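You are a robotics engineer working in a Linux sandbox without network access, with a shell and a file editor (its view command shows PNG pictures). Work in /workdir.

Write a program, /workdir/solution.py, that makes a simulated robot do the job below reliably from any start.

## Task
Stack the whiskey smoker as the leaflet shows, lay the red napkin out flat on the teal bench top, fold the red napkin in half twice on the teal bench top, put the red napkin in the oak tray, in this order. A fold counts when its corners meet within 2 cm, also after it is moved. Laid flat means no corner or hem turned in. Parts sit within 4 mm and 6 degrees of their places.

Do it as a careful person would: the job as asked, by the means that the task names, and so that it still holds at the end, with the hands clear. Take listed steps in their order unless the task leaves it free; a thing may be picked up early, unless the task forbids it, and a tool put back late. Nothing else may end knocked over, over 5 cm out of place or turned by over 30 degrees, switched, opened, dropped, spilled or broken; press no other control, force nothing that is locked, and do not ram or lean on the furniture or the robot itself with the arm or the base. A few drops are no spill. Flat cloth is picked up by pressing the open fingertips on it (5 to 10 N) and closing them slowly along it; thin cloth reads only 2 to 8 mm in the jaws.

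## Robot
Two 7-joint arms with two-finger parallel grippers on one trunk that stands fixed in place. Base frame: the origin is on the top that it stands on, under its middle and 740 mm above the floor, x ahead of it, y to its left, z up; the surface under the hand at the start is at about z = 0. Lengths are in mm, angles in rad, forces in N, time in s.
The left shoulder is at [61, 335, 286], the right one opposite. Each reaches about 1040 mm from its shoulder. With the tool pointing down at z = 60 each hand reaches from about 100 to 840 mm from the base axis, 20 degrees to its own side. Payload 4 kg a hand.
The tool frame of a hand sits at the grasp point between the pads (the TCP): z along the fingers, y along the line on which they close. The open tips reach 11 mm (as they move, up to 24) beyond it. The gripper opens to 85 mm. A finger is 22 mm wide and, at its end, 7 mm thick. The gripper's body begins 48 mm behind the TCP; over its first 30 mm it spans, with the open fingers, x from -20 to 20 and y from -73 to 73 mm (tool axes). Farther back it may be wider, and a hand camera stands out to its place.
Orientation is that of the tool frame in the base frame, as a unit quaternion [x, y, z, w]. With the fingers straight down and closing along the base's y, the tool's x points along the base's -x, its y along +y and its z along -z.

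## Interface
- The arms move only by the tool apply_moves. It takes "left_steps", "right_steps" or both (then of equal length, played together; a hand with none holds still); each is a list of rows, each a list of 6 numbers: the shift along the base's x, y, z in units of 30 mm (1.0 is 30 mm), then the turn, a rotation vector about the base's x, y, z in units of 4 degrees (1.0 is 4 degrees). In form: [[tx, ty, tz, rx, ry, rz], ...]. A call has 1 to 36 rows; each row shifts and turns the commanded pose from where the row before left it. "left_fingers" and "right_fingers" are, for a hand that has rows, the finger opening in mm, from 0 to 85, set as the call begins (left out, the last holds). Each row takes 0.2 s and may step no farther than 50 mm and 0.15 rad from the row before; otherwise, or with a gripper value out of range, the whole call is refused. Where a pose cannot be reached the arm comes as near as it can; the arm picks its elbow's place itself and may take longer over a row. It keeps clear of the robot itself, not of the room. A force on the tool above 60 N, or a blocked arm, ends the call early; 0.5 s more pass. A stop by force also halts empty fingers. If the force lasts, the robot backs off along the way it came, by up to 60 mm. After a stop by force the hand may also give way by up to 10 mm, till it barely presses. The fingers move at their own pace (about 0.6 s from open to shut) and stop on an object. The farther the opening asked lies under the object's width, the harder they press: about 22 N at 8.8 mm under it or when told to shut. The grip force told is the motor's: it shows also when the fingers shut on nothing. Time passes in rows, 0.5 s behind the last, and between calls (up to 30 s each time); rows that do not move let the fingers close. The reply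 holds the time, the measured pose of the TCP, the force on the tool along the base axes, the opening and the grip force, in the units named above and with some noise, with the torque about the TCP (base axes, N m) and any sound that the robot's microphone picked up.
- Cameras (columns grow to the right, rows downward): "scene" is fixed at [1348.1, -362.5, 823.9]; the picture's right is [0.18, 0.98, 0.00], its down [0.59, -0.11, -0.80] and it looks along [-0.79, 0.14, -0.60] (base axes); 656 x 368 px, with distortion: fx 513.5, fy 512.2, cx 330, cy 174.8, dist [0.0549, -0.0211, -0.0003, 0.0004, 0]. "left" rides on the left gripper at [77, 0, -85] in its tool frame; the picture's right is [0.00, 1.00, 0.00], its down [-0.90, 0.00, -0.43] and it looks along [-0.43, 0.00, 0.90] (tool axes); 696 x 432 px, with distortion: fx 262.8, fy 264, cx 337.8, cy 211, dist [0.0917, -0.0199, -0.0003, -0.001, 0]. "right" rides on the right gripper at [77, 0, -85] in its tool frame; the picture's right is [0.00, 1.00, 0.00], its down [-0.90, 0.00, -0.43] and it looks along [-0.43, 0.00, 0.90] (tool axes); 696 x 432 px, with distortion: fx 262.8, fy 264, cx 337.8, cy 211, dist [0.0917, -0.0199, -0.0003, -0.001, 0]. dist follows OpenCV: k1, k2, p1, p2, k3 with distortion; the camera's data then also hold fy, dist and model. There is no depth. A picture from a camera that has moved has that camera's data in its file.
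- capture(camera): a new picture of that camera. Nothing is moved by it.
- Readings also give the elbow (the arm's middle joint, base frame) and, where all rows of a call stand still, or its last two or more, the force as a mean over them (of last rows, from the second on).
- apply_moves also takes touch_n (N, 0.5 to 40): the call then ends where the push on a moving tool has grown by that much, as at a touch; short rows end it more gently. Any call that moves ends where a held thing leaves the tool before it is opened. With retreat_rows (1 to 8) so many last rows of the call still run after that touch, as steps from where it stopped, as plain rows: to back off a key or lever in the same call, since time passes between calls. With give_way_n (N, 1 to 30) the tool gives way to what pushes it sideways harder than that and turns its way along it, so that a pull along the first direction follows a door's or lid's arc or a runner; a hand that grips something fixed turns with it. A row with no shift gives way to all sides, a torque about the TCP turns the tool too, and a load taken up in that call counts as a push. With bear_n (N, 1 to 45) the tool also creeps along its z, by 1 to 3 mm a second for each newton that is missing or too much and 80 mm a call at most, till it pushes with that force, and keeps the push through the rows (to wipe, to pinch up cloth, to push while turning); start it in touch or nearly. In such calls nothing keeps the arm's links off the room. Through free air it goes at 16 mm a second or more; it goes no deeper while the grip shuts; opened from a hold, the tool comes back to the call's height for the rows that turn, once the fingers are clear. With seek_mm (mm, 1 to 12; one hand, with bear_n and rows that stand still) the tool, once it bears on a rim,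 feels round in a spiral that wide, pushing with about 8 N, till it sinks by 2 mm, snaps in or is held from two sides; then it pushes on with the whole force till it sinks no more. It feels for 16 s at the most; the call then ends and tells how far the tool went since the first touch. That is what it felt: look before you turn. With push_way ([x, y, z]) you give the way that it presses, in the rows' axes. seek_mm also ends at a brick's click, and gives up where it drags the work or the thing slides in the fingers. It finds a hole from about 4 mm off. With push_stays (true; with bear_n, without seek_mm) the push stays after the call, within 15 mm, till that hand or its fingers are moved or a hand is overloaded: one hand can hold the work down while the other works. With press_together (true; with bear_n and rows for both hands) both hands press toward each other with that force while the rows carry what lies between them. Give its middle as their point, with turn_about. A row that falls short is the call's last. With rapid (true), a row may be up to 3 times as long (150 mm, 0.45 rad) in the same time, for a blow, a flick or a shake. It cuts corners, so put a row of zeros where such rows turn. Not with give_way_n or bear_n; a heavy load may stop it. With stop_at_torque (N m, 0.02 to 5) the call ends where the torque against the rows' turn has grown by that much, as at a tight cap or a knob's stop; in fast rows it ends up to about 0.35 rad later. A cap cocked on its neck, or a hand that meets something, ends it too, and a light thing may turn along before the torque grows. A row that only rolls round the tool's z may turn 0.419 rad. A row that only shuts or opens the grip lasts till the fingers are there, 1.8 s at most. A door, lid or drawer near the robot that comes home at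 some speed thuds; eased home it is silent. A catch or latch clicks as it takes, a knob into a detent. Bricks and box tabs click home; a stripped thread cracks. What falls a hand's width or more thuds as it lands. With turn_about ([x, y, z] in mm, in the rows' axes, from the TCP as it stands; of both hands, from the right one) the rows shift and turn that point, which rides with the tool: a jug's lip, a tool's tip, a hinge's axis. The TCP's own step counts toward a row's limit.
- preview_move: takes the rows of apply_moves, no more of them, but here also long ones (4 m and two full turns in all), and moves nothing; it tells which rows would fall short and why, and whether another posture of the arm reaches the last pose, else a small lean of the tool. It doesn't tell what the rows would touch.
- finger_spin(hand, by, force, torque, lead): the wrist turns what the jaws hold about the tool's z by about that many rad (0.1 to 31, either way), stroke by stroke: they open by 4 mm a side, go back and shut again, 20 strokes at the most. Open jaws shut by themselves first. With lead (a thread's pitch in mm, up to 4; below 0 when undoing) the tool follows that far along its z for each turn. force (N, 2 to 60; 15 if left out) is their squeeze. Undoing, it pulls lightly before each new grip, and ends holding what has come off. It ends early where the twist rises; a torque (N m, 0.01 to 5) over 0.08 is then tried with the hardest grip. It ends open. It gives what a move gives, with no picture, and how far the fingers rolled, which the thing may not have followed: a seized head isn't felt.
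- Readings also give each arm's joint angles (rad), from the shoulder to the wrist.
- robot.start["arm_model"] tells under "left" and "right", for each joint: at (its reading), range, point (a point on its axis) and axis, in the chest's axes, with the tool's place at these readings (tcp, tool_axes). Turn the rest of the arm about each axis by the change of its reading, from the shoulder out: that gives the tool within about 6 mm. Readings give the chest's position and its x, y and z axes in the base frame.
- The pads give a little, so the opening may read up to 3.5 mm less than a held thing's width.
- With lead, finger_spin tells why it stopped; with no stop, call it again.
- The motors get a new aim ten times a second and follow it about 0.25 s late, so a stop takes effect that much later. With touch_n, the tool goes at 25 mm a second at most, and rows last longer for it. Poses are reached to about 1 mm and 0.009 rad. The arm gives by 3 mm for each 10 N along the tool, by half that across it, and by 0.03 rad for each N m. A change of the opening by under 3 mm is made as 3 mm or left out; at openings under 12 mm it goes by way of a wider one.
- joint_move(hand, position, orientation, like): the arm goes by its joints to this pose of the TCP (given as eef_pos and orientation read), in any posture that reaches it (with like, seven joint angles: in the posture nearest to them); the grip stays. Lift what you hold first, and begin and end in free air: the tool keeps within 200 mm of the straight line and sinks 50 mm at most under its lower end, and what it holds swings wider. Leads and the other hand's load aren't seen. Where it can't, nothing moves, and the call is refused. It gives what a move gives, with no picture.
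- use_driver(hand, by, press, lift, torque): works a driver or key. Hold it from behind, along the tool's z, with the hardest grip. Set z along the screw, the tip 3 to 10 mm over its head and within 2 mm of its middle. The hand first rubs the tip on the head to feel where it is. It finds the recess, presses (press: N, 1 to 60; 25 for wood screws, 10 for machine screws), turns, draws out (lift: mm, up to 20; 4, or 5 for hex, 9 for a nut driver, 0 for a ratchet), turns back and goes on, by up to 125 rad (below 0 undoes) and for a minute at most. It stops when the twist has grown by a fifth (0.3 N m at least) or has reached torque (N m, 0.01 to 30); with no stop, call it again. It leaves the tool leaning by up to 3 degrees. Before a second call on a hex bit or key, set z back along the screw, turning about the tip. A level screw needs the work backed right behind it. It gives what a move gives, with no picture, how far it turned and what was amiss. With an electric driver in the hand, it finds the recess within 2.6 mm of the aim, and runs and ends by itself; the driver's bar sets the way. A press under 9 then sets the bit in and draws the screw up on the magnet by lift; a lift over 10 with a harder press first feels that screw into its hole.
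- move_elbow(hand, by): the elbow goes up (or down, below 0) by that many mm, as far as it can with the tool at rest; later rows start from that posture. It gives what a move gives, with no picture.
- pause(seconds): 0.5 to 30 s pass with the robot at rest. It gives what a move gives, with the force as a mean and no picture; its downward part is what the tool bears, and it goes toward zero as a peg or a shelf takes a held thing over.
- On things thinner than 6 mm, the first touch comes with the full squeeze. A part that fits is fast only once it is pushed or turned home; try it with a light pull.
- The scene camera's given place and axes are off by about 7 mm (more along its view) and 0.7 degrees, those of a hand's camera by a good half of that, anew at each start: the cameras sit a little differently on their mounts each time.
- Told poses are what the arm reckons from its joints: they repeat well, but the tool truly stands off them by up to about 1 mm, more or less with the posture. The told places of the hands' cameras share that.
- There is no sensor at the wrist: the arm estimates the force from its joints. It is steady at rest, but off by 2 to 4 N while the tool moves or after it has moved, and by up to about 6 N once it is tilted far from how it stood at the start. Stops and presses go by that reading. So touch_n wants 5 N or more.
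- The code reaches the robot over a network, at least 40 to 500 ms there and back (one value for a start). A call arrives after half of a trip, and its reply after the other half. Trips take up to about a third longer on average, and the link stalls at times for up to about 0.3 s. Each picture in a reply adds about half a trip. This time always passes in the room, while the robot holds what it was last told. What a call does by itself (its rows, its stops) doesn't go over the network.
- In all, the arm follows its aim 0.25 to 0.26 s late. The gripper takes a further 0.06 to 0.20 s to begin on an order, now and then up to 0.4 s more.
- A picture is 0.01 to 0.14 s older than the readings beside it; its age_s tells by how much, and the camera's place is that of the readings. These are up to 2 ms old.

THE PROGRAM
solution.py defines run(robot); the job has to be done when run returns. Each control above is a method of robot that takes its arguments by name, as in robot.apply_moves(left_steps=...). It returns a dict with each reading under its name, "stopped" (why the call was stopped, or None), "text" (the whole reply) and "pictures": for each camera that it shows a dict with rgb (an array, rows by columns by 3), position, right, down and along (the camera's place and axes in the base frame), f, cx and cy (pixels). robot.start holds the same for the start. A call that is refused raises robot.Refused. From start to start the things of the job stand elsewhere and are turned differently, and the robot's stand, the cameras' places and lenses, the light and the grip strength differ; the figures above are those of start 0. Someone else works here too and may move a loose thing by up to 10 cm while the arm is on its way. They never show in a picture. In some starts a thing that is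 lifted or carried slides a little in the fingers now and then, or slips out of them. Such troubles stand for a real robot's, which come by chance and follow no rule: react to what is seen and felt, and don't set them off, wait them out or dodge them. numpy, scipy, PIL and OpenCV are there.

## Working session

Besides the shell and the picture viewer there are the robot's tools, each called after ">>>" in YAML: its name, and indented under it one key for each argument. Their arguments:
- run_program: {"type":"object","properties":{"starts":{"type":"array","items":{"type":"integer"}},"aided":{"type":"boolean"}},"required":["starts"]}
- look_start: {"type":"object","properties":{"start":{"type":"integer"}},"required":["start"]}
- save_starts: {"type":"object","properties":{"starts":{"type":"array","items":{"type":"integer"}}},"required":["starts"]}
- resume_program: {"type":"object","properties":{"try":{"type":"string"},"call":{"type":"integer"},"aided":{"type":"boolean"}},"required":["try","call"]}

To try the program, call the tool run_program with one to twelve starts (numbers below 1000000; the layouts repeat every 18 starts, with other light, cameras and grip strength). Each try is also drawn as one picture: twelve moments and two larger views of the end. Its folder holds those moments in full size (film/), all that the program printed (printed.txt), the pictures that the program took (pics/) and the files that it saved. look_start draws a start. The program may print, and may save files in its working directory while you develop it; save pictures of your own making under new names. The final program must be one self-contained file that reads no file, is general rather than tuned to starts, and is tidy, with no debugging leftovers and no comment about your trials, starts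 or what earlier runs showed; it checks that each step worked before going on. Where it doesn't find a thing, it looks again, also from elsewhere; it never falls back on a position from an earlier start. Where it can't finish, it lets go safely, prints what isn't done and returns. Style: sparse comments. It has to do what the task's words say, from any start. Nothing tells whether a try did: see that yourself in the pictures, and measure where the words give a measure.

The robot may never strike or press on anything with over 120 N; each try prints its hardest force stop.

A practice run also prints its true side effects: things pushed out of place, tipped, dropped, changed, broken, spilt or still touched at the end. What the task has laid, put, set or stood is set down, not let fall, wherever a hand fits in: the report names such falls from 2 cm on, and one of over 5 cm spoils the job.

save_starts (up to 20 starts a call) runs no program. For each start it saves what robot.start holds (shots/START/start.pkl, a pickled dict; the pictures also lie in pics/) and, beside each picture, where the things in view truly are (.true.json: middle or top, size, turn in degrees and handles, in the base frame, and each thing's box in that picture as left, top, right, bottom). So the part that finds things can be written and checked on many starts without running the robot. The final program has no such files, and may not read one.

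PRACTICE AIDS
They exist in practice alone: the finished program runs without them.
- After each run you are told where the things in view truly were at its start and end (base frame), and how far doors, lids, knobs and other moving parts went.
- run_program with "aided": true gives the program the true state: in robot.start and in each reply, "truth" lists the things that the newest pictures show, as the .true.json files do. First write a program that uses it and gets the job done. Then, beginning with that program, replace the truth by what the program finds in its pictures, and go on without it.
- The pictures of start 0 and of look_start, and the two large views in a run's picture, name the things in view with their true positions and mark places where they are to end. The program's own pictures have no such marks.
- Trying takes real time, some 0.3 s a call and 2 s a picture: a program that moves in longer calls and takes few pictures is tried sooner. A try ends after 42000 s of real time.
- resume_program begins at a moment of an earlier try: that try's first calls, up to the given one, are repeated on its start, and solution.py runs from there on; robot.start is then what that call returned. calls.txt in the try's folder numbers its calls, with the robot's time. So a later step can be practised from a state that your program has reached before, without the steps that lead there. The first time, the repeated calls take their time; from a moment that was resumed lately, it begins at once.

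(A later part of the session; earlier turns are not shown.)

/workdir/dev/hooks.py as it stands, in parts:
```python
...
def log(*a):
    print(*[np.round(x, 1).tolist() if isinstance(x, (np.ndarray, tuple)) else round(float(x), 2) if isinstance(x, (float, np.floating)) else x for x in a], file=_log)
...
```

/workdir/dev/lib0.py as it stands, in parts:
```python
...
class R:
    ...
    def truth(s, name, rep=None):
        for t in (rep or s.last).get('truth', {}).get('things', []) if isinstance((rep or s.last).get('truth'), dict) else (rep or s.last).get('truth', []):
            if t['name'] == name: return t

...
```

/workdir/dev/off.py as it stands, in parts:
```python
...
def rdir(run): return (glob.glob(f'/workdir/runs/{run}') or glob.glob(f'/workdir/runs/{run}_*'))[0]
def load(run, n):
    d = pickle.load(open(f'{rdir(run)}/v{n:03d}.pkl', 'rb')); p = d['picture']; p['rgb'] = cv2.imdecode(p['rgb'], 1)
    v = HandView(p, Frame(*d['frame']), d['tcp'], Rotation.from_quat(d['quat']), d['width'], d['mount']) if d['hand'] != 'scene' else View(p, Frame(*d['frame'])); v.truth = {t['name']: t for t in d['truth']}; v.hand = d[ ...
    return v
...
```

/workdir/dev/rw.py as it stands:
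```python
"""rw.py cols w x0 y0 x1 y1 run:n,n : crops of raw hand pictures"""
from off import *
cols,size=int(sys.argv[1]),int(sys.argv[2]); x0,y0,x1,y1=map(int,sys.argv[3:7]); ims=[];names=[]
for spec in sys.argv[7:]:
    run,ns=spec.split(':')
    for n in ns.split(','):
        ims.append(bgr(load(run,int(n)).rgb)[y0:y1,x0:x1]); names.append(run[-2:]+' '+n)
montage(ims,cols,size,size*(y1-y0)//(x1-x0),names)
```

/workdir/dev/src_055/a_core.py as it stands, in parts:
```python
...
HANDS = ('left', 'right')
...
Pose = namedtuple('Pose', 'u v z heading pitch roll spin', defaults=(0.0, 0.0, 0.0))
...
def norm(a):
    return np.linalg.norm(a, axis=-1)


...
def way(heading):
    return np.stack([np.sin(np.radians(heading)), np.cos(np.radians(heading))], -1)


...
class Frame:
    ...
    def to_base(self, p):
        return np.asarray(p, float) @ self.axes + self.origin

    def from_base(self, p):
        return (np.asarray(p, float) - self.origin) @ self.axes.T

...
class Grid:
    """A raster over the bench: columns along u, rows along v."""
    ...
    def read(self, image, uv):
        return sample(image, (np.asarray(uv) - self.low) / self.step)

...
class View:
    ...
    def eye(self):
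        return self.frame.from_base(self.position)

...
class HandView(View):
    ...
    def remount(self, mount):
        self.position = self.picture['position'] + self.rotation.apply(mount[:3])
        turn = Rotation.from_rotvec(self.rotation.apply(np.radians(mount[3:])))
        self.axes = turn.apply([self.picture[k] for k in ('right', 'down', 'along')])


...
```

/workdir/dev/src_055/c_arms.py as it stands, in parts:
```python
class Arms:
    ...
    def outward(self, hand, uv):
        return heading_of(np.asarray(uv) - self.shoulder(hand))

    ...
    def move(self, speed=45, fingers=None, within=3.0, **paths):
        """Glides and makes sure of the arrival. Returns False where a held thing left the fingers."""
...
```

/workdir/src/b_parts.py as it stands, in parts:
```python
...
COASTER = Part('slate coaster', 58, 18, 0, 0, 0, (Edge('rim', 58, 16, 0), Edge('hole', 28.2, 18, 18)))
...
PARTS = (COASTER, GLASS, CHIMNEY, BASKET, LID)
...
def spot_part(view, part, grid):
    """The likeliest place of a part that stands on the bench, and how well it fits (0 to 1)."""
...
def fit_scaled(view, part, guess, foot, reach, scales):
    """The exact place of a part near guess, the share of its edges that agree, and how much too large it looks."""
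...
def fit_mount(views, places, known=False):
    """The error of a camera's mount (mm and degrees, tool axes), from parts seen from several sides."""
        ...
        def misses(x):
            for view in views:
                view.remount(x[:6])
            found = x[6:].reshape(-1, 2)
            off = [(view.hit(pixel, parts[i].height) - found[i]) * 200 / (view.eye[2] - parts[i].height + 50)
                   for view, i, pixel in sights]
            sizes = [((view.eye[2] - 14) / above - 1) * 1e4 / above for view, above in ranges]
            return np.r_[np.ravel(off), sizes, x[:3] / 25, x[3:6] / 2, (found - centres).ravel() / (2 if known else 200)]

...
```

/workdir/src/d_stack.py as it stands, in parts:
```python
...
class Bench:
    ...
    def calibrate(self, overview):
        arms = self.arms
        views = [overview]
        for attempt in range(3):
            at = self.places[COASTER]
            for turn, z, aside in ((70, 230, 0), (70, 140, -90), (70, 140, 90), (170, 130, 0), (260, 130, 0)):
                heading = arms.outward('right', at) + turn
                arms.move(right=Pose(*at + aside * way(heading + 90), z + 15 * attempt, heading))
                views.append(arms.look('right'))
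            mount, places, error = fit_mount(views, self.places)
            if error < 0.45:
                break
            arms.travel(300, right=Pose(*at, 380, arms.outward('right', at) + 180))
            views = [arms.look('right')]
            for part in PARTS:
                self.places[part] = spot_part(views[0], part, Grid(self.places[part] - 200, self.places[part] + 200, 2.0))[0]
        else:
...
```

>>> run_program:
  starts: [130,133,136,140,141,88,90,94,96,122,124,125]
  aided: true

```text
start 130: the program ran to its end; ended at 72 s after 41 calls; force stops 0; side effects: none; picture: runs/056_start130/film.png
truly, at the start (base frame, mm): slate coaster middle [608.0, -103.0, 9.0], turned 152.0 degrees; tasting glass middle [677.0, -320.0, 33.0], turned 103.0 degrees; smoker chimney middle [632.0, -406.0, 18.0], turned 133.0 degrees; chip basket middle [544.0, -330.0, 12.0], turned 156.0 degrees; smoker lid middle [520.0, -261.0, 16.0], turned 128.0 degrees; red napkin middle [398.0, -69.0, 21.0], its own corners [[453.0, -134.0, 1.0], [340.0, -124.0, 1.0], [337.0, 47.0, 1.0], [497.0, -27.0, 1.0]], 31% lying open; teal bench top top [318.0, -177.0, 0.0], turned 135.0 degrees; leaflet middle [463.0, -500.0, 133.0], turned 138.0 degrees
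truly, at the end (base frame, mm): slate coaster middle [608.0, -103.0, 9.0], turned 152.0 degrees; tasting glass middle [677.0, -320.0, 33.0], turned 103.0 degrees; smoker chimney middle [632.0, -406.0, 18.0], turned 133.0 degrees; chip basket middle [544.0, -330.0, 12.0], turned 156.0 degrees; smoker lid middle [520.0, -261.0, 16.0], turned 128.0 degrees; red napkin middle [398.0, -69.0, 21.0], its own corners [[453.0, -134.0, 1.0], [340.0, -124.0, 1.0], [337.0, 47.0, 1.0], [497.0, -27.0, 1.0]], 31% lying open; teal bench top top [318.0, -177.0, 0.0], turned 135.0 degrees; tray top [173.0, 152.0, 6.0], turned 135.0 degrees; leaflet middle [463.0, -500.0, 133.0], turned 138.0 degrees
ok

start 133: the program ran to its end; ended at 70 s after 41 calls; force stops 0; side effects: none; picture: runs/056_start133/film.png
truly, at the start (base frame, mm): slate coaster middle [639.0, -242.0, 9.0], turned 113.0 degrees; tasting glass middle [731.0, -381.0, 33.0], turned 100.0 degrees; smoker chimney middle [627.0, -449.0, 18.0], turned 112.0 degrees; chip basket middle [468.0, -405.0, 12.0], turned 164.0 degrees; smoker lid middle [520.0, -307.0, 16.0], turned 143.0 degrees; red napkin middle [398.0, -69.0, 21.0], its own corners [[453.0, -134.0, 1.0], [340.0, -124.0, 1.0], [337.0, 47.0, 1.0], [497.0, -27.0, 1.0]], 31% lying open; teal bench top top [318.0, -177.0, 0.0], turned 135.0 degrees; tray top [173.0, 152.0, 6.0], turned 135.0 degrees; leaflet middle [423.0, -569.0, 133.0], turned 132.0 degrees; oak tray middle [173.0, 152.0, 13.0], turned 135.0 degrees
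truly, at the end (base frame, mm): slate coaster middle [639.0, -242.0, 9.0], turned 113.0 degrees; tasting glass middle [731.0, -381.0, 33.0], turned 100.0 degrees; smoker chimney middle [627.0, -449.0, 18.0], turned 112.0 degrees; chip basket middle [468.0, -405.0, 12.0], turned 164.0 degrees; smoker lid middle [520.0, -307.0, 16.0], turned 143.0 degrees; red napkin middle [398.0, -69.0, 21.0], its own corners [[453.0, -134.0, 1.0], [340.0, -124.0, 1.0], [337.0, 47.0, 1.0], [497.0, -27.0, 1.0]], 31% lying open; leaflet middle [423.0, -569.0, 133.0], turned 132.0 degrees
ok

start 136: the program ran to its end; ended at 75 s after 41 calls; force stops 0; side effects: none; picture: runs/056_start136/film.png
truly, at the start (base frame, mm): slate coaster middle [613.0, -176.0, 9.0], turned 108.0 degrees; tasting glass middle [786.0, -241.0, 33.0], turned 147.0 degrees; smoker chimney middle [659.0, -411.0, 18.0], turned 167.0 degrees; chip basket middle [532.0, -369.0, 12.0], turned 110.0 degrees; smoker lid middle [495.0, -277.0, 16.0], turned 148.0 degrees; red napkin middle [398.0, -69.0, 21.0], its own corners [[453.0, -134.0, 1.0], [340.0, -124.0, 1.0], [337.0, 47.0, 1.0], [497.0, -27.0, 1.0]], 31% lying open; teal bench top top [318.0, -177.0, 0.0], turned 135.0 degrees; tray top [173.0, 152.0, 6.0], turned 135.0 degrees; leaflet middle [440.0, -507.0, 133.0], turned 127.0 degrees; oak tray middle [173.0, 152.0, 13.0], turned 135.0 degrees
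truly, at the end (base frame, mm): slate coaster middle [613.0, -176.0, 9.0], turned 108.0 degrees; tasting glass middle [786.0, -241.0, 33.0], turned 147.0 degrees; smoker chimney middle [659.0, -411.0, 18.0], turned 167.0 degrees; chip basket middle [532.0, -369.0, 12.0], turned 110.0 degrees; smoker lid middle [495.0, -277.0, 16.0], turned 148.0 degrees; red napkin middle [398.0, -69.0, 21.0], its own corners [[453.0, -134.0, 1.0], [340.0, -124.0, 1.0], [337.0, 47.0, 1.0], [497.0, -27.0, 1.0]], 31% lying open; teal bench top top [318.0, -177.0, 0.0], turned 135.0 degrees; tray top [173.0, 152.0, 6.0], turned 135.0 degrees; leaflet middle [440.0, -507.0, 133.0], turned 127.0 degrees
ok

start 140: the program ran to its end; ended at 74 s after 41 calls; force stops 0; side effects: none; picture: runs/056_start140/film.png
truly, at the start (base frame, mm): slate coaster middle [576.0, -206.0, 9.0], turned 142.0 degrees; tasting glass middle [658.0, -335.0, 33.0], turned 131.0 degrees; smoker chimney middle [486.0, -413.0, 18.0], turned 116.0 degrees; chip basket middle [397.0, -351.0, 12.0], turned 155.0 degrees; smoker lid middle [453.0, -259.0, 16.0], turned 112.0 degrees; red napkin middle [398.0, -69.0, 21.0], its own corners [[453.0, -134.0, 1.0], [340.0, -124.0, 1.0], [337.0, 47.0, 1.0], [497.0, -27.0, 1.0]], 31% lying open; teal bench top top [318.0, -177.0, 0.0], turned 135.0 degrees; tray top [173.0, 152.0, 6.0], turned 135.0 degrees; leaflet middle [396.0, -550.0, 133.0], turned 135.0 degrees; oak tray middle [173.0, 152.0, 13.0], turned 135.0 degrees
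truly, at the end (base frame, mm): slate coaster middle [576.0, -206.0, 9.0], turned 142.0 degrees; tasting glass middle [658.0, -335.0, 33.0], turned 131.0 degrees; smoker chimney middle [486.0, -413.0, 18.0], turned 116.0 degrees; chip basket middle [397.0, -351.0, 12.0], turned 155.0 degrees; smoker lid middle [453.0, -259.0, 16.0], turned 112.0 degrees; red napkin middle [398.0, -69.0, 21.0], its own corners [[453.0, -134.0, 1.0], [340.0, -124.0, 1.0], [337.0, 47.0, 1.0], [497.0, -27.0, 1.0]], 31% lying open; tray top [173.0, 152.0, 6.0], turned 135.0 degrees; leaflet middle [396.0, -550.0, 133.0], turned 135.0 degrees
ok

start 141: the program ran to its end; ended at 75 s after 41 calls; force stops 0; side effects: none; picture: runs/056_start141/film.png
truly, at the start (base frame, mm): slate coaster middle [668.0, -196.0, 9.0], turned 152.0 degrees; tasting glass middle [774.0, -303.0, 33.0], turned 160.0 degrees; smoker chimney middle [633.0, -416.0, 18.0], turned 112.0 degrees; chip basket middle [593.0, -317.0, 12.0], turned 100.0 degrees; smoker lid middle [483.0, -258.0, 16.0], turned 136.0 degrees; red napkin middle [398.0, -69.0, 21.0], its own corners [[453.0, -134.0, 1.0], [340.0, -124.0, 1.0], [337.0, 47.0, 1.0], [497.0, -27.0, 1.0]], 31% lying open; teal bench top top [318.0, -177.0, 0.0], turned 135.0 degrees; leaflet middle [425.0, -526.0, 133.0], turned 154.0 degrees; oak tray middle [173.0, 152.0, 13.0], turned 135.0 degrees
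truly, at the end (base frame, mm): slate coaster middle [668.0, -196.0, 9.0], turned 152.0 degrees; tasting glass middle [774.0, -303.0, 33.0], turned 160.0 degrees; smoker chimney middle [633.0, -416.0, 18.0], turned 112.0 degrees; chip basket middle [593.0, -317.0, 12.0], turned 100.0 degrees; smoker lid middle [483.0, -258.0, 16.0], turned 136.0 degrees; red napkin middle [398.0, -69.0, 21.0], its own corners [[453.0, -134.0, 1.0], [340.0, -124.0, 1.0], [337.0, 47.0, 1.0], [497.0, -27.0, 1.0]], 31% lying open; teal bench top top [318.0, -177.0, 0.0], turned 135.0 degrees; tray top [173.0, 152.0, 6.0], turned 135.0 degrees; leaflet middle [425.0, -526.0, 133.0], turned 154.0 degrees
ok

start 88: the program ran to its end; ended at 71 s after 41 calls; force stops 0; side effects: none; picture: runs/056_start88/film.png
truly, at the start (base frame, mm): slate coaster middle [662.0, -182.0, 9.0], turned 110.0 degrees; tasting glass middle [762.0, -348.0, 33.0], turned 119.0 degrees; smoker chimney middle [638.0, -471.0, 18.0], turned 158.0 degrees; chip basket middle [429.0, -332.0, 12.0], turned 121.0 degrees; smoker lid middle [466.0, -236.0, 16.0], turned 144.0 degrees; red napkin middle [398.0, -69.0, 21.0], its own corners [[453.0, -134.0, 1.0], [340.0, -124.0, 1.0], [337.0, 47.0, 1.0], [497.0, -27.0, 1.0]], 31% lying open; teal bench top top [318.0, -177.0, 0.0], turned 135.0 degrees; leaflet middle [401.0, -543.0, 133.0], turned 144.0 degrees
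truly, at the end (base frame, mm): slate coaster middle [662.0, -182.0, 9.0], turned 110.0 degrees; tasting glass middle [762.0, -348.0, 33.0], turned 119.0 degrees; smoker chimney middle [638.0, -471.0, 18.0], turned 158.0 degrees; chip basket middle [429.0, -332.0, 12.0], turned 121.0 degrees; smoker lid middle [466.0, -236.0, 16.0], turned 144.0 degrees; red napkin middle [398.0, -69.0, 21.0], its own corners [[453.0, -134.0, 1.0], [340.0, -124.0, 1.0], [337.0, 47.0, 1.0], [497.0, -27.0, 1.0]], 31% lying open; teal bench top top [318.0, -177.0, 0.0], turned 135.0 degrees; tray top [173.0, 152.0, 6.0], turned 135.0 degrees; leaflet middle [401.0, -543.0, 133.0], turned 144.0 degrees
ok

start 90: the program ran to its end; ended at 70 s after 41 calls; force stops 0; side effects: none; picture: runs/056_start90/film.png
truly, at the start (base frame, mm): slate coaster middle [655.0, -147.0, 9.0], turned 132.0 degrees; tasting glass middle [657.0, -324.0, 33.0], turned 142.0 degrees; smoker chimney middle [587.0, -459.0, 18.0], turned 145.0 degrees; chip basket middle [500.0, -401.0, 12.0], turned 111.0 degrees; smoker lid middle [518.0, -288.0, 16.0], turned 101.0 degrees; red napkin middle [398.0, -69.0, 21.0], its own corners [[453.0, -134.0, 1.0], [340.0, -124.0, 1.0], [337.0, 47.0, 1.0], [497.0, -27.0, 1.0]], 31% lying open; teal bench top top [318.0, -177.0, 0.0], turned 135.0 degrees; tray top [173.0, 152.0, 6.0], turned 135.0 degrees; leaflet middle [433.0, -564.0, 133.0], turned 133.0 degrees; oak tray middle [173.0, 152.0, 13.0], turned 135.0 degrees
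truly, at the end (base frame, mm): slate coaster middle [655.0, -147.0, 9.0], turned 132.0 degrees; tasting glass middle [657.0, -324.0, 33.0], turned 142.0 degrees; smoker chimney middle [587.0, -459.0, 18.0], turned 145.0 degrees; chip basket middle [500.0, -401.0, 12.0], turned 111.0 degrees; smoker lid middle [518.0, -288.0, 16.0], turned 101.0 degrees; red napkin middle [398.0, -69.0, 21.0], its own corners [[453.0, -134.0, 1.0], [340.0, -124.0, 1.0], [337.0, 47.0, 1.0], [497.0, -27.0, 1.0]], 31% lying open; teal bench top top [318.0, -177.0, 0.0], turned 135.0 degrees; leaflet middle [433.0, -564.0, 133.0], turned 133.0 degrees
ok

start 94: the program ran to its end; ended at 67 s after 41 calls; force stops 0; side effects: none; picture: runs/056_start94/film.png
truly, at the start (base frame, mm): slate coaster middle [608.0, -103.0, 9.0], turned 152.0 degrees; tasting glass middle [677.0, -320.0, 33.0], turned 103.0 degrees; smoker chimney middle [632.0, -406.0, 18.0], turned 133.0 degrees; chip basket middle [544.0, -330.0, 12.0], turned 156.0 degrees; smoker lid middle [520.0, -261.0, 16.0], turned 128.0 degrees; red napkin middle [398.0, -69.0, 21.0], its own corners [[453.0, -134.0, 1.0], [340.0, -124.0, 1.0], [337.0, 47.0, 1.0], [497.0, -27.0, 1.0]], 31% lying open; teal bench top top [318.0, -177.0, 0.0], turned 135.0 degrees; leaflet middle [463.0, -500.0, 133.0], turned 138.0 degrees
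truly, at the end (base frame, mm): slate coaster middle [608.0, -103.0, 9.0], turned 152.0 degrees; tasting glass middle [677.0, -320.0, 33.0], turned 103.0 degrees; smoker chimney middle [632.0, -406.0, 18.0], turned 133.0 degrees; chip basket middle [544.0, -330.0, 12.0], turned 156.0 degrees; smoker lid middle [520.0, -261.0, 16.0], turned 128.0 degrees; red napkin middle [398.0, -69.0, 21.0], its own corners [[453.0, -134.0, 1.0], [340.0, -124.0, 1.0], [337.0, 47.0, 1.0], [497.0, -27.0, 1.0]], 31% lying open; tray top [173.0, 152.0, 6.0], turned 135.0 degrees; leaflet middle [463.0, -500.0, 133.0], turned 138.0 degrees
ok

start 96: the program ran to its end; ended at 70 s after 41 calls; force stops 0; side effects: none; picture: runs/056_start96/film.png
truly, at the start (base frame, mm): slate coaster middle [628.0, -165.0, 9.0], turned 156.0 degrees; tasting glass middle [683.0, -300.0, 33.0], turned 114.0 degrees; smoker chimney middle [544.0, -460.0, 18.0], turned 120.0 degrees; chip basket middle [558.0, -264.0, 12.0], turned 144.0 degrees; smoker lid middle [464.0, -252.0, 16.0], turned 141.0 degrees; red napkin middle [398.0, -69.0, 21.0], its own corners [[453.0, -134.0, 1.0], [340.0, -124.0, 1.0], [337.0, 47.0, 1.0], [497.0, -27.0, 1.0]], 31% lying open; teal bench top top [318.0, -177.0, 0.0], turned 135.0 degrees; tray top [173.0, 152.0, 6.0], turned 135.0 degrees; leaflet middle [375.0, -519.0, 133.0], turned 133.0 degrees
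truly, at the end (base frame, mm): slate coaster middle [628.0, -165.0, 9.0], turned 156.0 degrees; tasting glass middle [683.0, -300.0, 33.0], turned 114.0 degrees; smoker chimney middle [544.0, -460.0, 18.0], turned 120.0 degrees; chip basket middle [558.0, -264.0, 12.0], turned 144.0 degrees; smoker lid middle [464.0, -252.0, 16.0], turned 141.0 degrees; red napkin middle [398.0, -69.0, 21.0], its own corners [[453.0, -134.0, 1.0], [340.0, -124.0, 1.0], [337.0, 47.0, 1.0], [497.0, -27.0, 1.0]], 31% lying open; teal bench top top [318.0, -177.0, 0.0], turned 135.0 degrees; tray top [173.0, 152.0, 6.0], turned 135.0 degrees; leaflet middle [375.0, -519.0, 133.0], turned 133.0 degrees
ok

start 122: the program ran to its end; ended at 70 s after 41 calls; force stops 0; side effects: none; picture: runs/056_start122/film.png
truly, at the start (base frame, mm): slate coaster middle [576.0, -206.0, 9.0], turned 142.0 degrees; tasting glass middle [658.0, -335.0, 33.0], turned 131.0 degrees; smoker chimney middle [486.0, -413.0, 18.0], turned 116.0 degrees; chip basket middle [397.0, -351.0, 12.0], turned 155.0 degrees; smoker lid middle [453.0, -259.0, 16.0], turned 112.0 degrees; red napkin middle [398.0, -69.0, 21.0], its own corners [[453.0, -134.0, 1.0], [340.0, -124.0, 1.0], [337.0, 47.0, 1.0], [497.0, -27.0, 1.0]], 31% lying open; teal bench top top [318.0, -177.0, 0.0], turned 135.0 degrees; tray top [173.0, 152.0, 6.0], turned 135.0 degrees; leaflet middle [396.0, -550.0, 133.0], turned 135.0 degrees; oak tray middle [173.0, 152.0, 13.0], turned 135.0 degrees
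truly, at the end (base frame, mm): slate coaster middle [576.0, -206.0, 9.0], turned 142.0 degrees; tasting glass middle [658.0, -335.0, 33.0], turned 131.0 degrees; smoker chimney middle [486.0, -413.0, 18.0], turned 116.0 degrees; chip basket middle [397.0, -351.0, 12.0], turned 155.0 degrees; smoker lid middle [453.0, -259.0, 16.0], turned 112.0 degrees; red napkin middle [398.0, -69.0, 21.0], its own corners [[453.0, -134.0, 1.0], [340.0, -124.0, 1.0], [337.0, 47.0, 1.0], [497.0, -27.0, 1.0]], 31% lying open; teal bench top top [318.0, -177.0, 0.0], turned 135.0 degrees; tray top [173.0, 152.0, 6.0], turned 135.0 degrees; leaflet middle [396.0, -550.0, 133.0], turned 135.0 degrees
ok

start 124: the program ran to its end; ended at 64 s after 41 calls; force stops 0; side effects: none; picture: runs/056_start124/film.png
truly, at the start (base frame, mm): slate coaster middle [662.0, -182.0, 9.0], turned 110.0 degrees; tasting glass middle [762.0, -348.0, 33.0], turned 119.0 degrees; smoker chimney middle [638.0, -471.0, 18.0], turned 158.0 degrees; chip basket middle [429.0, -332.0, 12.0], turned 121.0 degrees; smoker lid middle [466.0, -236.0, 16.0], turned 144.0 degrees; red napkin middle [398.0, -69.0, 21.0], its own corners [[453.0, -134.0, 1.0], [340.0, -124.0, 1.0], [337.0, 47.0, 1.0], [497.0, -27.0, 1.0]], 31% lying open; teal bench top top [318.0, -177.0, 0.0], turned 135.0 degrees; tray top [173.0, 152.0, 6.0], turned 135.0 degrees; leaflet middle [401.0, -543.0, 133.0], turned 144.0 degrees; oak tray middle [173.0, 152.0, 13.0], turned 135.0 degrees
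truly, at the end (base frame, mm): slate coaster middle [662.0, -182.0, 9.0], turned 110.0 degrees; tasting glass middle [762.0, -348.0, 33.0], turned 119.0 degrees; smoker chimney middle [638.0, -471.0, 18.0], turned 158.0 degrees; chip basket middle [429.0, -332.0, 12.0], turned 121.0 degrees; smoker lid middle [466.0, -236.0, 16.0], turned 144.0 degrees; red napkin middle [398.0, -69.0, 21.0], its own corners [[453.0, -134.0, 1.0], [340.0, -124.0, 1.0], [337.0, 47.0, 1.0], [497.0, -27.0, 1.0]], 31% lying open; teal bench top top [318.0, -177.0, 0.0], turned 135.0 degrees; tray top [173.0, 152.0, 6.0], turned 135.0 degrees; leaflet middle [401.0, -543.0, 133.0], turned 144.0 degrees
ok

start 125: the program ran to its end; ended at 81 s after 53 calls; force stops 0; side effects: none; picture: runs/056_start125/film.png
truly, at the start (base frame, mm): slate coaster middle [623.0, -128.0, 9.0], turned 158.0 degrees; tasting glass middle [736.0, -229.0, 33.0], turned 124.0 degrees; smoker chimney middle [683.0, -404.0, 18.0], turned 156.0 degrees; chip basket middle [641.0, -323.0, 12.0], turned 97.0 degrees; smoker lid middle [551.0, -269.0, 16.0], turned 104.0 degrees; red napkin middle [398.0, -69.0, 21.0], its own corners [[453.0, -134.0, 1.0], [340.0, -124.0, 1.0], [337.0, 47.0, 1.0], [497.0, -27.0, 1.0]], 31% lying open; teal bench top top [318.0, -177.0, 0.0], turned 135.0 degrees; leaflet middle [413.0, -463.0, 133.0], turned 128.0 degrees
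truly, at the end (base frame, mm): slate coaster middle [623.0, -128.0, 9.0], turned 158.0 degrees; tasting glass middle [736.0, -229.0, 33.0], turned 124.0 degrees; smoker chimney middle [683.0, -404.0, 18.0], turned 156.0 degrees; chip basket middle [641.0, -323.0, 12.0], turned 97.0 degrees; smoker lid middle [551.0, -269.0, 16.0], turned 104.0 degrees; red napkin middle [398.0, -69.0, 21.0], its own corners [[453.0, -134.0, 1.0], [340.0, -124.0, 1.0], [337.0, 47.0, 1.0], [497.0, -27.0, 1.0]], 31% lying open; tray top [173.0, 152.0, 6.0], turned 135.0 degrees; leaflet middle [413.0, -463.0, 133.0], turned 128.0 degrees
ok
```

```bash
cd /workdir/dev; grep mount ../runs/056_start125/log.txt; cat > t38.py <<'E'
from off import *
import re,os
def err(run,ns,mount):
    out=[];sc=[]
    for n in ns:
        v=load(run,int(n)); v.remount(mount)
        for p in PARTS:
            t=v.truth.get(p.name)
            if not t or t.get('tilt',0)>3: continue
            c=v.frame.from_base(t['centre'])
            if norm(v.eye[:2]-c[:2])>1.2*(v.eye[2]-p.height): continue
            q,s,k=fit_scaled(v,p,c[:2],0,6,(0.98,1,1.02))
            if s>0.55:
                out.append(v.frame.to_base(np.r_[q,0])[:2]-t['centre'][:2])
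                if p is COASTER: sc.append(k)
    out=np.array(out)
    if not len(out): return 'none'
    return 'n%d mean %s max %.1f spread %.2f sc %.3f'%(len(out),out.mean(0).round(1),norm(out).max(),np.sqrt(np.mean(norm(out-out.mean(0))**2)),np.mean(sc) if sc else 0)
for d in sorted(glob.glob('/workdir/runs/'+sys.argv[1])):
    run=os.path.basename(d); L=open(d+'/log.txt').read()
    print(run, re.findall(r'mount .* err (\S+)',L),end=' ')
    for h in HANDS[::-1]:
        ns=re.findall(r'look %s v(\d+) (?:run|measure_top)'%h,L); m=load(run,int(ns[0])).mount
        print(m.round(1),err(run,ns,m),end=' | ')
    print(flush=True)
E
python3 t38.py '056_*'
```

```text
mount [5.3, 4.2, -0.7, 0.4, -0.2, -0.2] err 0.45
mount [5.9, 4.7, -0.5, 0.5, -0.4, 0.1] err 0.34
mount [4.2, 1.7, -4.0, -0.1, -0.2, 0.5] err 0.26
056_start122 ['0.17', '0.69'] [ 4.1 -5.4 -5.1  0.3 -0.  -0.2] n10 mean [-0.9  0.1] max 1.5 spread 0.50 sc 1.000 | [-5.4  5.5  2.9  0.6  0.1  1.2] n3 mean [-1.2  1.8] max 4.1 spread 2.20 sc 1.002 | 
056_start124 ['0.29', '0.19'] [-0.2 -1.6 -3.3 -0.2  0.1 -0.2] n11 mean [ 0.5 -1.6] max 2.9 spread 1.19 sc 1.007 | [-5.6  2.3  5.   0.1 -0.3  0.3] n5 mean [-0.7  0.4] max 1.8 spread 1.02 sc 1.018 | 
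056_start125 ['0.45', '0.34', '0.26'] [ 5.9  4.7 -0.5  0.5 -0.4  0.1] n11 mean [-0.7 -1.5] max 3.4 spread 1.22 sc 1.018 | [ 4.2  1.7 -4.  -0.1 -0.2  0.5] n4 mean [-0.4 -1.3] max 2.4 spread 1.31 sc 1.021 | 
056_start130 ['0.17', '0.13'] [-4.3 -4.2  5.1 -0.4 -0.  -0.3] n14 mean [ 0.4 -2.4] max 4.9 spread 2.09 sc 1.011 | [-2.9  5.8  4.8  0.   0.2  0.6] n1 mean [ 0.4 -1.4] max 1.5 spread 0.00 sc 0.000 | 
056_start133 ['0.29', '0.21'] [ 0.5 -3.3 -4.5  0.1 -0.  -0.5] n8 mean [-1.9 -1.4] max 4.4 spread 1.96 sc 1.006 | [ 3.3 -1.6 -4.7 -0.  -0.3 -1. ] n1 mean [-1.8  2.2] max 2.8 spread 0.00 sc 1.005 | 
056_start136 ['0.14', '0.19'] [ 0.4 -0.4 -8.  -0.1  0.2 -0. ] n9 mean [-0.6 -0.9] max 3.3 spread 1.27 sc 1.015 | [-1.3  1.2  2.5 -0.2 -0.4 -0.7] n3 mean [-3.5  1.3] max 4.3 spread 0.58 sc 1.028 | 
056_start140 ['0.35', '0.19'] [ 0.  -1.4 -3.4 -0.6  0.  -0.5] n9 mean [-0.1 -0.7] max 1.5 spread 0.76 sc 1.020 | [-4.6  0.4  2.5 -0.2  0.7 -0.8] n3 mean [-0.1  0.2] max 1.5 spread 1.10 sc 1.030 | 
056_start141 ['0.19', '0.18'] [ 1.4 -0.3 -4.4 -0.3 -0.5  0.1] n12 mean [-0.4 -1.7] max 2.9 spread 1.31 sc 1.009 | [ 5.   3.2 -1.8 -0.3 -0.2 -0.2] n6 mean [1.  0.5] max 2.1 spread 1.13 sc 1.022 | 
056_start88 ['0.33', '0.23'] [ 5.3 -1.5 -6.   0.2  0.2  0.1] n12 mean [-0.9  0.7] max 2.7 spread 1.49 sc 1.008 | [-1.1  3.2  9.  -0.1  0.1  0.4] n5 mean [-0.6  1.1] max 1.7 spread 0.57 sc 1.016 | 
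056_start90 ['0.11', '0.71'] [ 3.4  1.9  0.6  0.4 -1.9 -0. ] n5 mean [-1.7 -4.1] max 9.7 spread 3.68 sc 1.008 | [ 4.8  3.8  1.6  1.  -0.2 -0.9] n4 mean [0.5 1.5] max 3.9 spread 2.04 sc 1.002 | 
056_start94 ['0.17', '0.43'] [ 1.3  0.2  1.6 -0.1 -0.1  0. ] n14 mean [-0.2 -1. ] max 3.1 spread 1.85 sc 1.008 | [ 0.8  3.2  4.3  0.2 -0.2 -0.5] n3 mean [-1.8  0.3] max 2.5 spread 1.35 sc 0.996 | 
056_start96 ['0.4', '0.21'] [-1.2  1.6  0.9 -0.6 -0.2  0. ] n10 mean [-0.3 -0.8] max 2.3 spread 0.87 sc 1.011 | [-2.6  2.   3.6  0.1  0.   0.1] n2 mean [0.8 0.1] max 1.3 spread 0.74 sc 1.022 | 
```

```bash
cd /workdir/dev; cat > t39.py <<'E'
from off import *
import re,os
for run in sys.argv[1:]:
    L=open(rdir(run)+'/log.txt').read()
    ns=[1]+[int(n) for n in re.findall(r'look right v(\d+) calibrate',L)[:5]]
    views=[load(run,n) for n in ns]
    places={p: views[0].frame.from_base(views[0].truth[p.name]['centre'])[:2] for p in PARTS}
    m,pl,e=fit_mount(views,places); print(run,m.round(1),e,{p.name[-5:]:(pl[p]-places[p]).round(1).tolist() for p in PARTS})
    for n,v in zip(ns,views):
        for p in PARTS:
            if norm(v.eye[:2]-places[p])<1.1*(v.eye[2]-p.height):
                v.remount(np.zeros(6))
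                g,sc=spot_part(v,p,Grid(places[p]-p.radius-50,places[p]+p.radius+50,2.0))
                c0,s0,k0=fit_scaled(v,p,g,0,10,np.arange(0.92,1.09,0.02))
                v.remount(m)
                c,s,k=fit_scaled(v,p,pl[p],0,3,(0.99,1,1.01))
                if s>0.2 or s0>0.2: print('  ',n,p.name,'rough',round(sc,2),(c0-places[p]).round(1),round(s0,2),round(k0,3),'fine',(c-pl[p]).round(1),round(s,2),round(k,3))
E
python3 t39.py 056_start90 056_start130 056_start125; python3 rw.py 3 464 0 0 696 432 056_start90:1,3,4,5,6,7
```

```text
056_start90 [-2.9  1.3  0.1  0.1 -0.3 -0.1] 0.22133282651976954 {'aster': [-2.5, 0.3], 'glass': [-0.2, 1.1], 'imney': [-0.7, 0.8], 'asket': [-0.3, 0.8], 'r lid': [-0.9, 0.7]}
   1 slate coaster rough 1.0 [-6.3 -2.3] 0.53 1.029 fine [0.5 0.8] 0.42 1.015
   1 tasting glass rough 1.0 [-4.1 -2.3] 1.0 0.99 fine [-0. -0.] 1.0 0.993
   1 smoker chimney rough 0.98 [-4.5 -2.9] 0.57 1.024 fine [0. 0.] 0.57 1.024
   1 chip basket rough 0.73 [-3.9 -2.8] 0.68 1.037 fine [0.  0.1] 0.68 1.037
   1 smoker lid rough 1.0 [-4.5 -2.7] 0.81 1.017 fine [0. 0.] 0.82 1.019
   3 slate coaster rough 1.0 [-6.3  0.9] 0.46 1.017 fine [1.2 0.2] 0.53 1.005
   3 smoker lid rough 0.03 [11.7 14.1] 0.31 1.039 fine [-0.2 -2.2] 0.11 1.011
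   4 slate coaster rough 0.91 [-6.8  1.6] 0.62 1.014 fine [-0.1  0.3] 0.6 1.003
   5 slate coaster rough 0.91 [-7.1 -0.8] 0.71 1.006 fine [-0.3 -1.7] 0.7 1.012
   5 smoker lid rough -0.28 [46.8 38.9] 0.49 0.913 fine [-5. -5.] 0.0 1.0
   6 slate coaster rough 1.0 [-0.9  4. ] 0.85 1.0 fine [ 0.2 -0.2] 0.83 1.003
   7 slate coaster rough 1.0 [ 1.3 -0.9] 0.86 1.003 fine [-0.1  0.2] 0.81 1.005
056_start130 [-4.3 -4.2  5.1 -0.4 -0.  -0.3] 0.16572067771480867 {'aster': [-0.3, -0.2], 'glass': [2.0, 1.0], 'imney': [2.4, 0.9], 'asket': [1.7, 0.7], 'r lid': [1.7, 0.1]}
   1 slate coaster rough 1.0 [ 0.4 -2.7] 0.55 1.068 fine [ 4.5 -0.2] 0.49 0.985
   1 tasting glass rough 1.0 [-1.1 -1. ] 1.0 1.012 fine [-0. -0.] 1.0 0.998
   1 smoker chimney rough 1.0 [-1.7 -2.1] 0.72 1.031 fine [ 0.  -0.1] 0.69 1.015
   1 chip basket rough 0.86 [-0.9 -3. ] 1.0 1.069 fine [-0. -0.] 1.0 1.057
   1 smoker lid rough 1.0 [-0.2 -3.4] 0.7 1.024 fine [ 0.1 -0. ] 0.67 1.014
   3 slate coaster rough 1.0 [-4.2 -1.1] 0.51 1.059 fine [0.6 0.2] 0.66 1.0
   4 slate coaster rough 0.91 [-3.8 -2.6] 0.65 1.056 fine [-0.   0.2] 0.69 1.004
   5 slate coaster rough 0.9 [-3.3 -0.2] 0.67 1.056 fine [-0.1 -0.4] 0.62 1.018
   6 slate coaster rough 1.0 [-1.9  3. ] 0.75 1.031 fine [-0.1 -0.1] 0.82 1.002
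   7 slate coaster rough 1.0 [2.8 1.6] 0.6 1.056 fine [-1.   0.4] 0.67 1.003
056_start125 [ 5.5  4.1 -1.3  0.4 -0.2 -0.2] 0.38285866006545316 {'aster': [-0.9, 0.0], 'glass': [0.2, 0.4], 'imney': [0.0, 0.0], 'asket': [-0.5, -0.1], 'r lid': [-0.9, 1.1]}
   1 slate coaster rough 1.0 [-1.1  3. ] 0.53 1.061 fine [0.9 0.3] 0.53 0.985
   1 tasting glass rough 1.0 [1.2 3.5] 0.75 0.986 fine [0.  0.2] 0.74 0.994
   1 smoker chimney rough 1.0 [1.5 3.7] 0.45 1.021 fine [-0.6  0.7] 0.47 1.01
   1 chip basket rough 0.81 [1.9 3.2] 0.96 1.087 fine [0.2 0.1] 0.75 1.075
   1 smoker lid rough 0.98 [1.4 4.8] 0.68 1.032 fine [-0.1  0. ] 0.7 1.031
   3 slate coaster rough 1.0 [2.1 2.3] 0.56 1.031 fine [-0.3  0.8] 0.49 1.003
   3 tasting glass rough 0.9 [4.8 1.8] 0.64 0.991 fine [0.  0.3] 0.62 1.002
   3 chip basket rough -1.2 [ 63.  -77.3] 0.22 0.995 fine [-5. -5.] 0.0 1.0
   3 smoker lid rough 0.2 [4.7 2.5] 0.24 0.991 fine [ 0.9 -0.2] 0.23 0.986
   4 slate coaster rough 0.89 [2.5 4.6] 0.65 1.016 fine [-1.3  1.3] 0.62 1.012
   4 tasting glass rough 0.86 [5.5 3.1] 0.54 0.975 fine [0.2 0.1] 0.56 0.986
   4 smoker lid rough -0.18 [35.4  8.8] 0.36 1.103 fine [-5. -5.] 0.0 1.0
   5 slate coaster rough 0.89 [2.6 1. ] 0.63 1.001 fine [-0.3 -0.9] 0.61 1.02
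   5 smoker lid rough -0.11 [37.4 -5.9] 0.38 1.018 fine [-5. -5.] 0.0 1.0
   6 slate coaster rough 1.0 [ 1.1 -4.6] 0.68 0.995 fine [0.  0.1] 0.69 1.005
   6 tasting glass rough 0.2 [ -8.5 -34.1] 0.51 1.058 fine [-0.1 -0.5] 0.6 1.006
   7 slate coaster rough 1.0 [-5.1 -2.2] 0.68 1.004 fine [ 0.5 -0.1] 0.66 1.015
```

View /workdir/view/a.png

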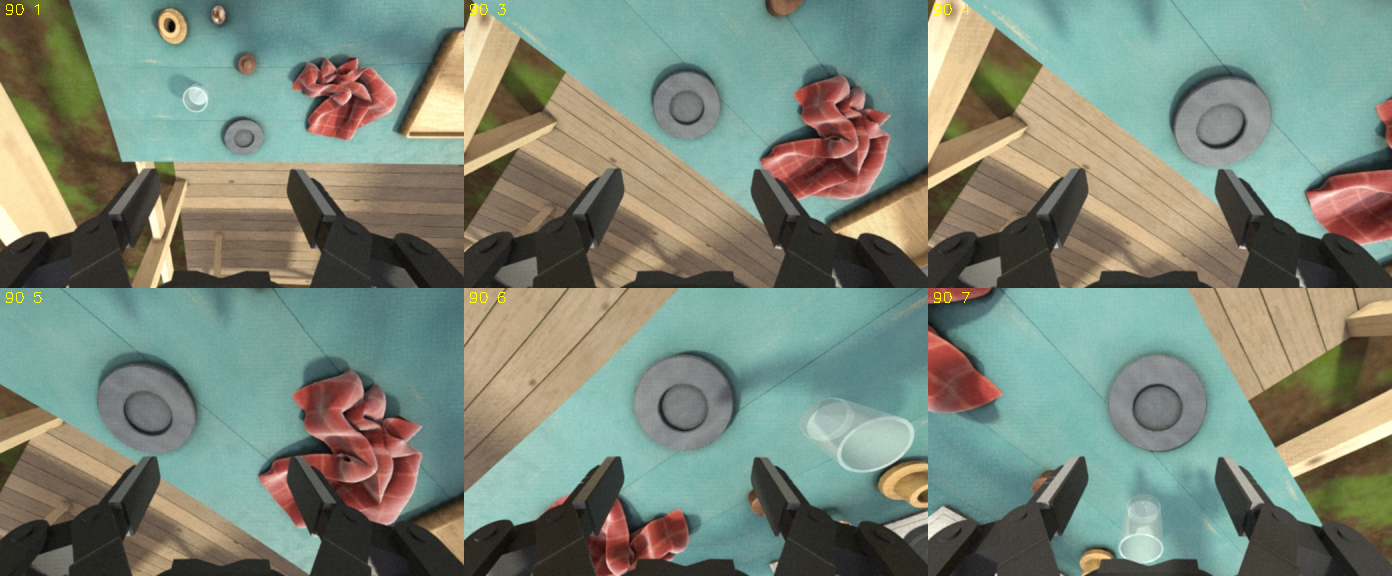

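```bash
cd /workdir; python3 - <<'E'
p='/workdir/src/d_stack.py'; s=open(p).read()
s=s.replace('''            at = self.places[COASTER]
            for turn, z, aside in ((70, 230, 0), (70, 140, -90), (70, 140, 90), (170, 130, 0), (260, 130, 0)):
                heading = arms.outward('right', at) + turn
                arms.move(right=Pose(*at + aside * way(heading + 90), z + 15 * attempt, heading))
''','''            at, middle = self.places[COASTER], np.mean([self.places[part] for part in PARTS[1:]], 0)
            for spot, z, turn in ((middle, 240, 70), (middle, 200, 160), (middle, 240, 250),
                                  (at, 130, 260), (at, 130, 170), (at, 130, 70)):
                arms.move(right=Pose(*spot, z + 15 * attempt, arms.outward('right', spot) + turn))
''')
open(p,'w').write(s)
p='/workdir/src/b_parts.py'; s=open(p).read()
s=s.replace("x[:3] / 25, x[3:6] / 2,","x[:3] / 15, x[3:6],")
open(p,'w').write(s)
E
dev/build.sh x23
```

```text
built
undefined: ['SETUP'] unused: ['VARIANT', 'os', 'restore', 'time', 'tips', 'truth_corners']
unknown attrs: [] unused defs: ['VARIANT', 'make', 'misses', 'pusher', 'restore', 'tips', 'truth_corners', 'view']
```

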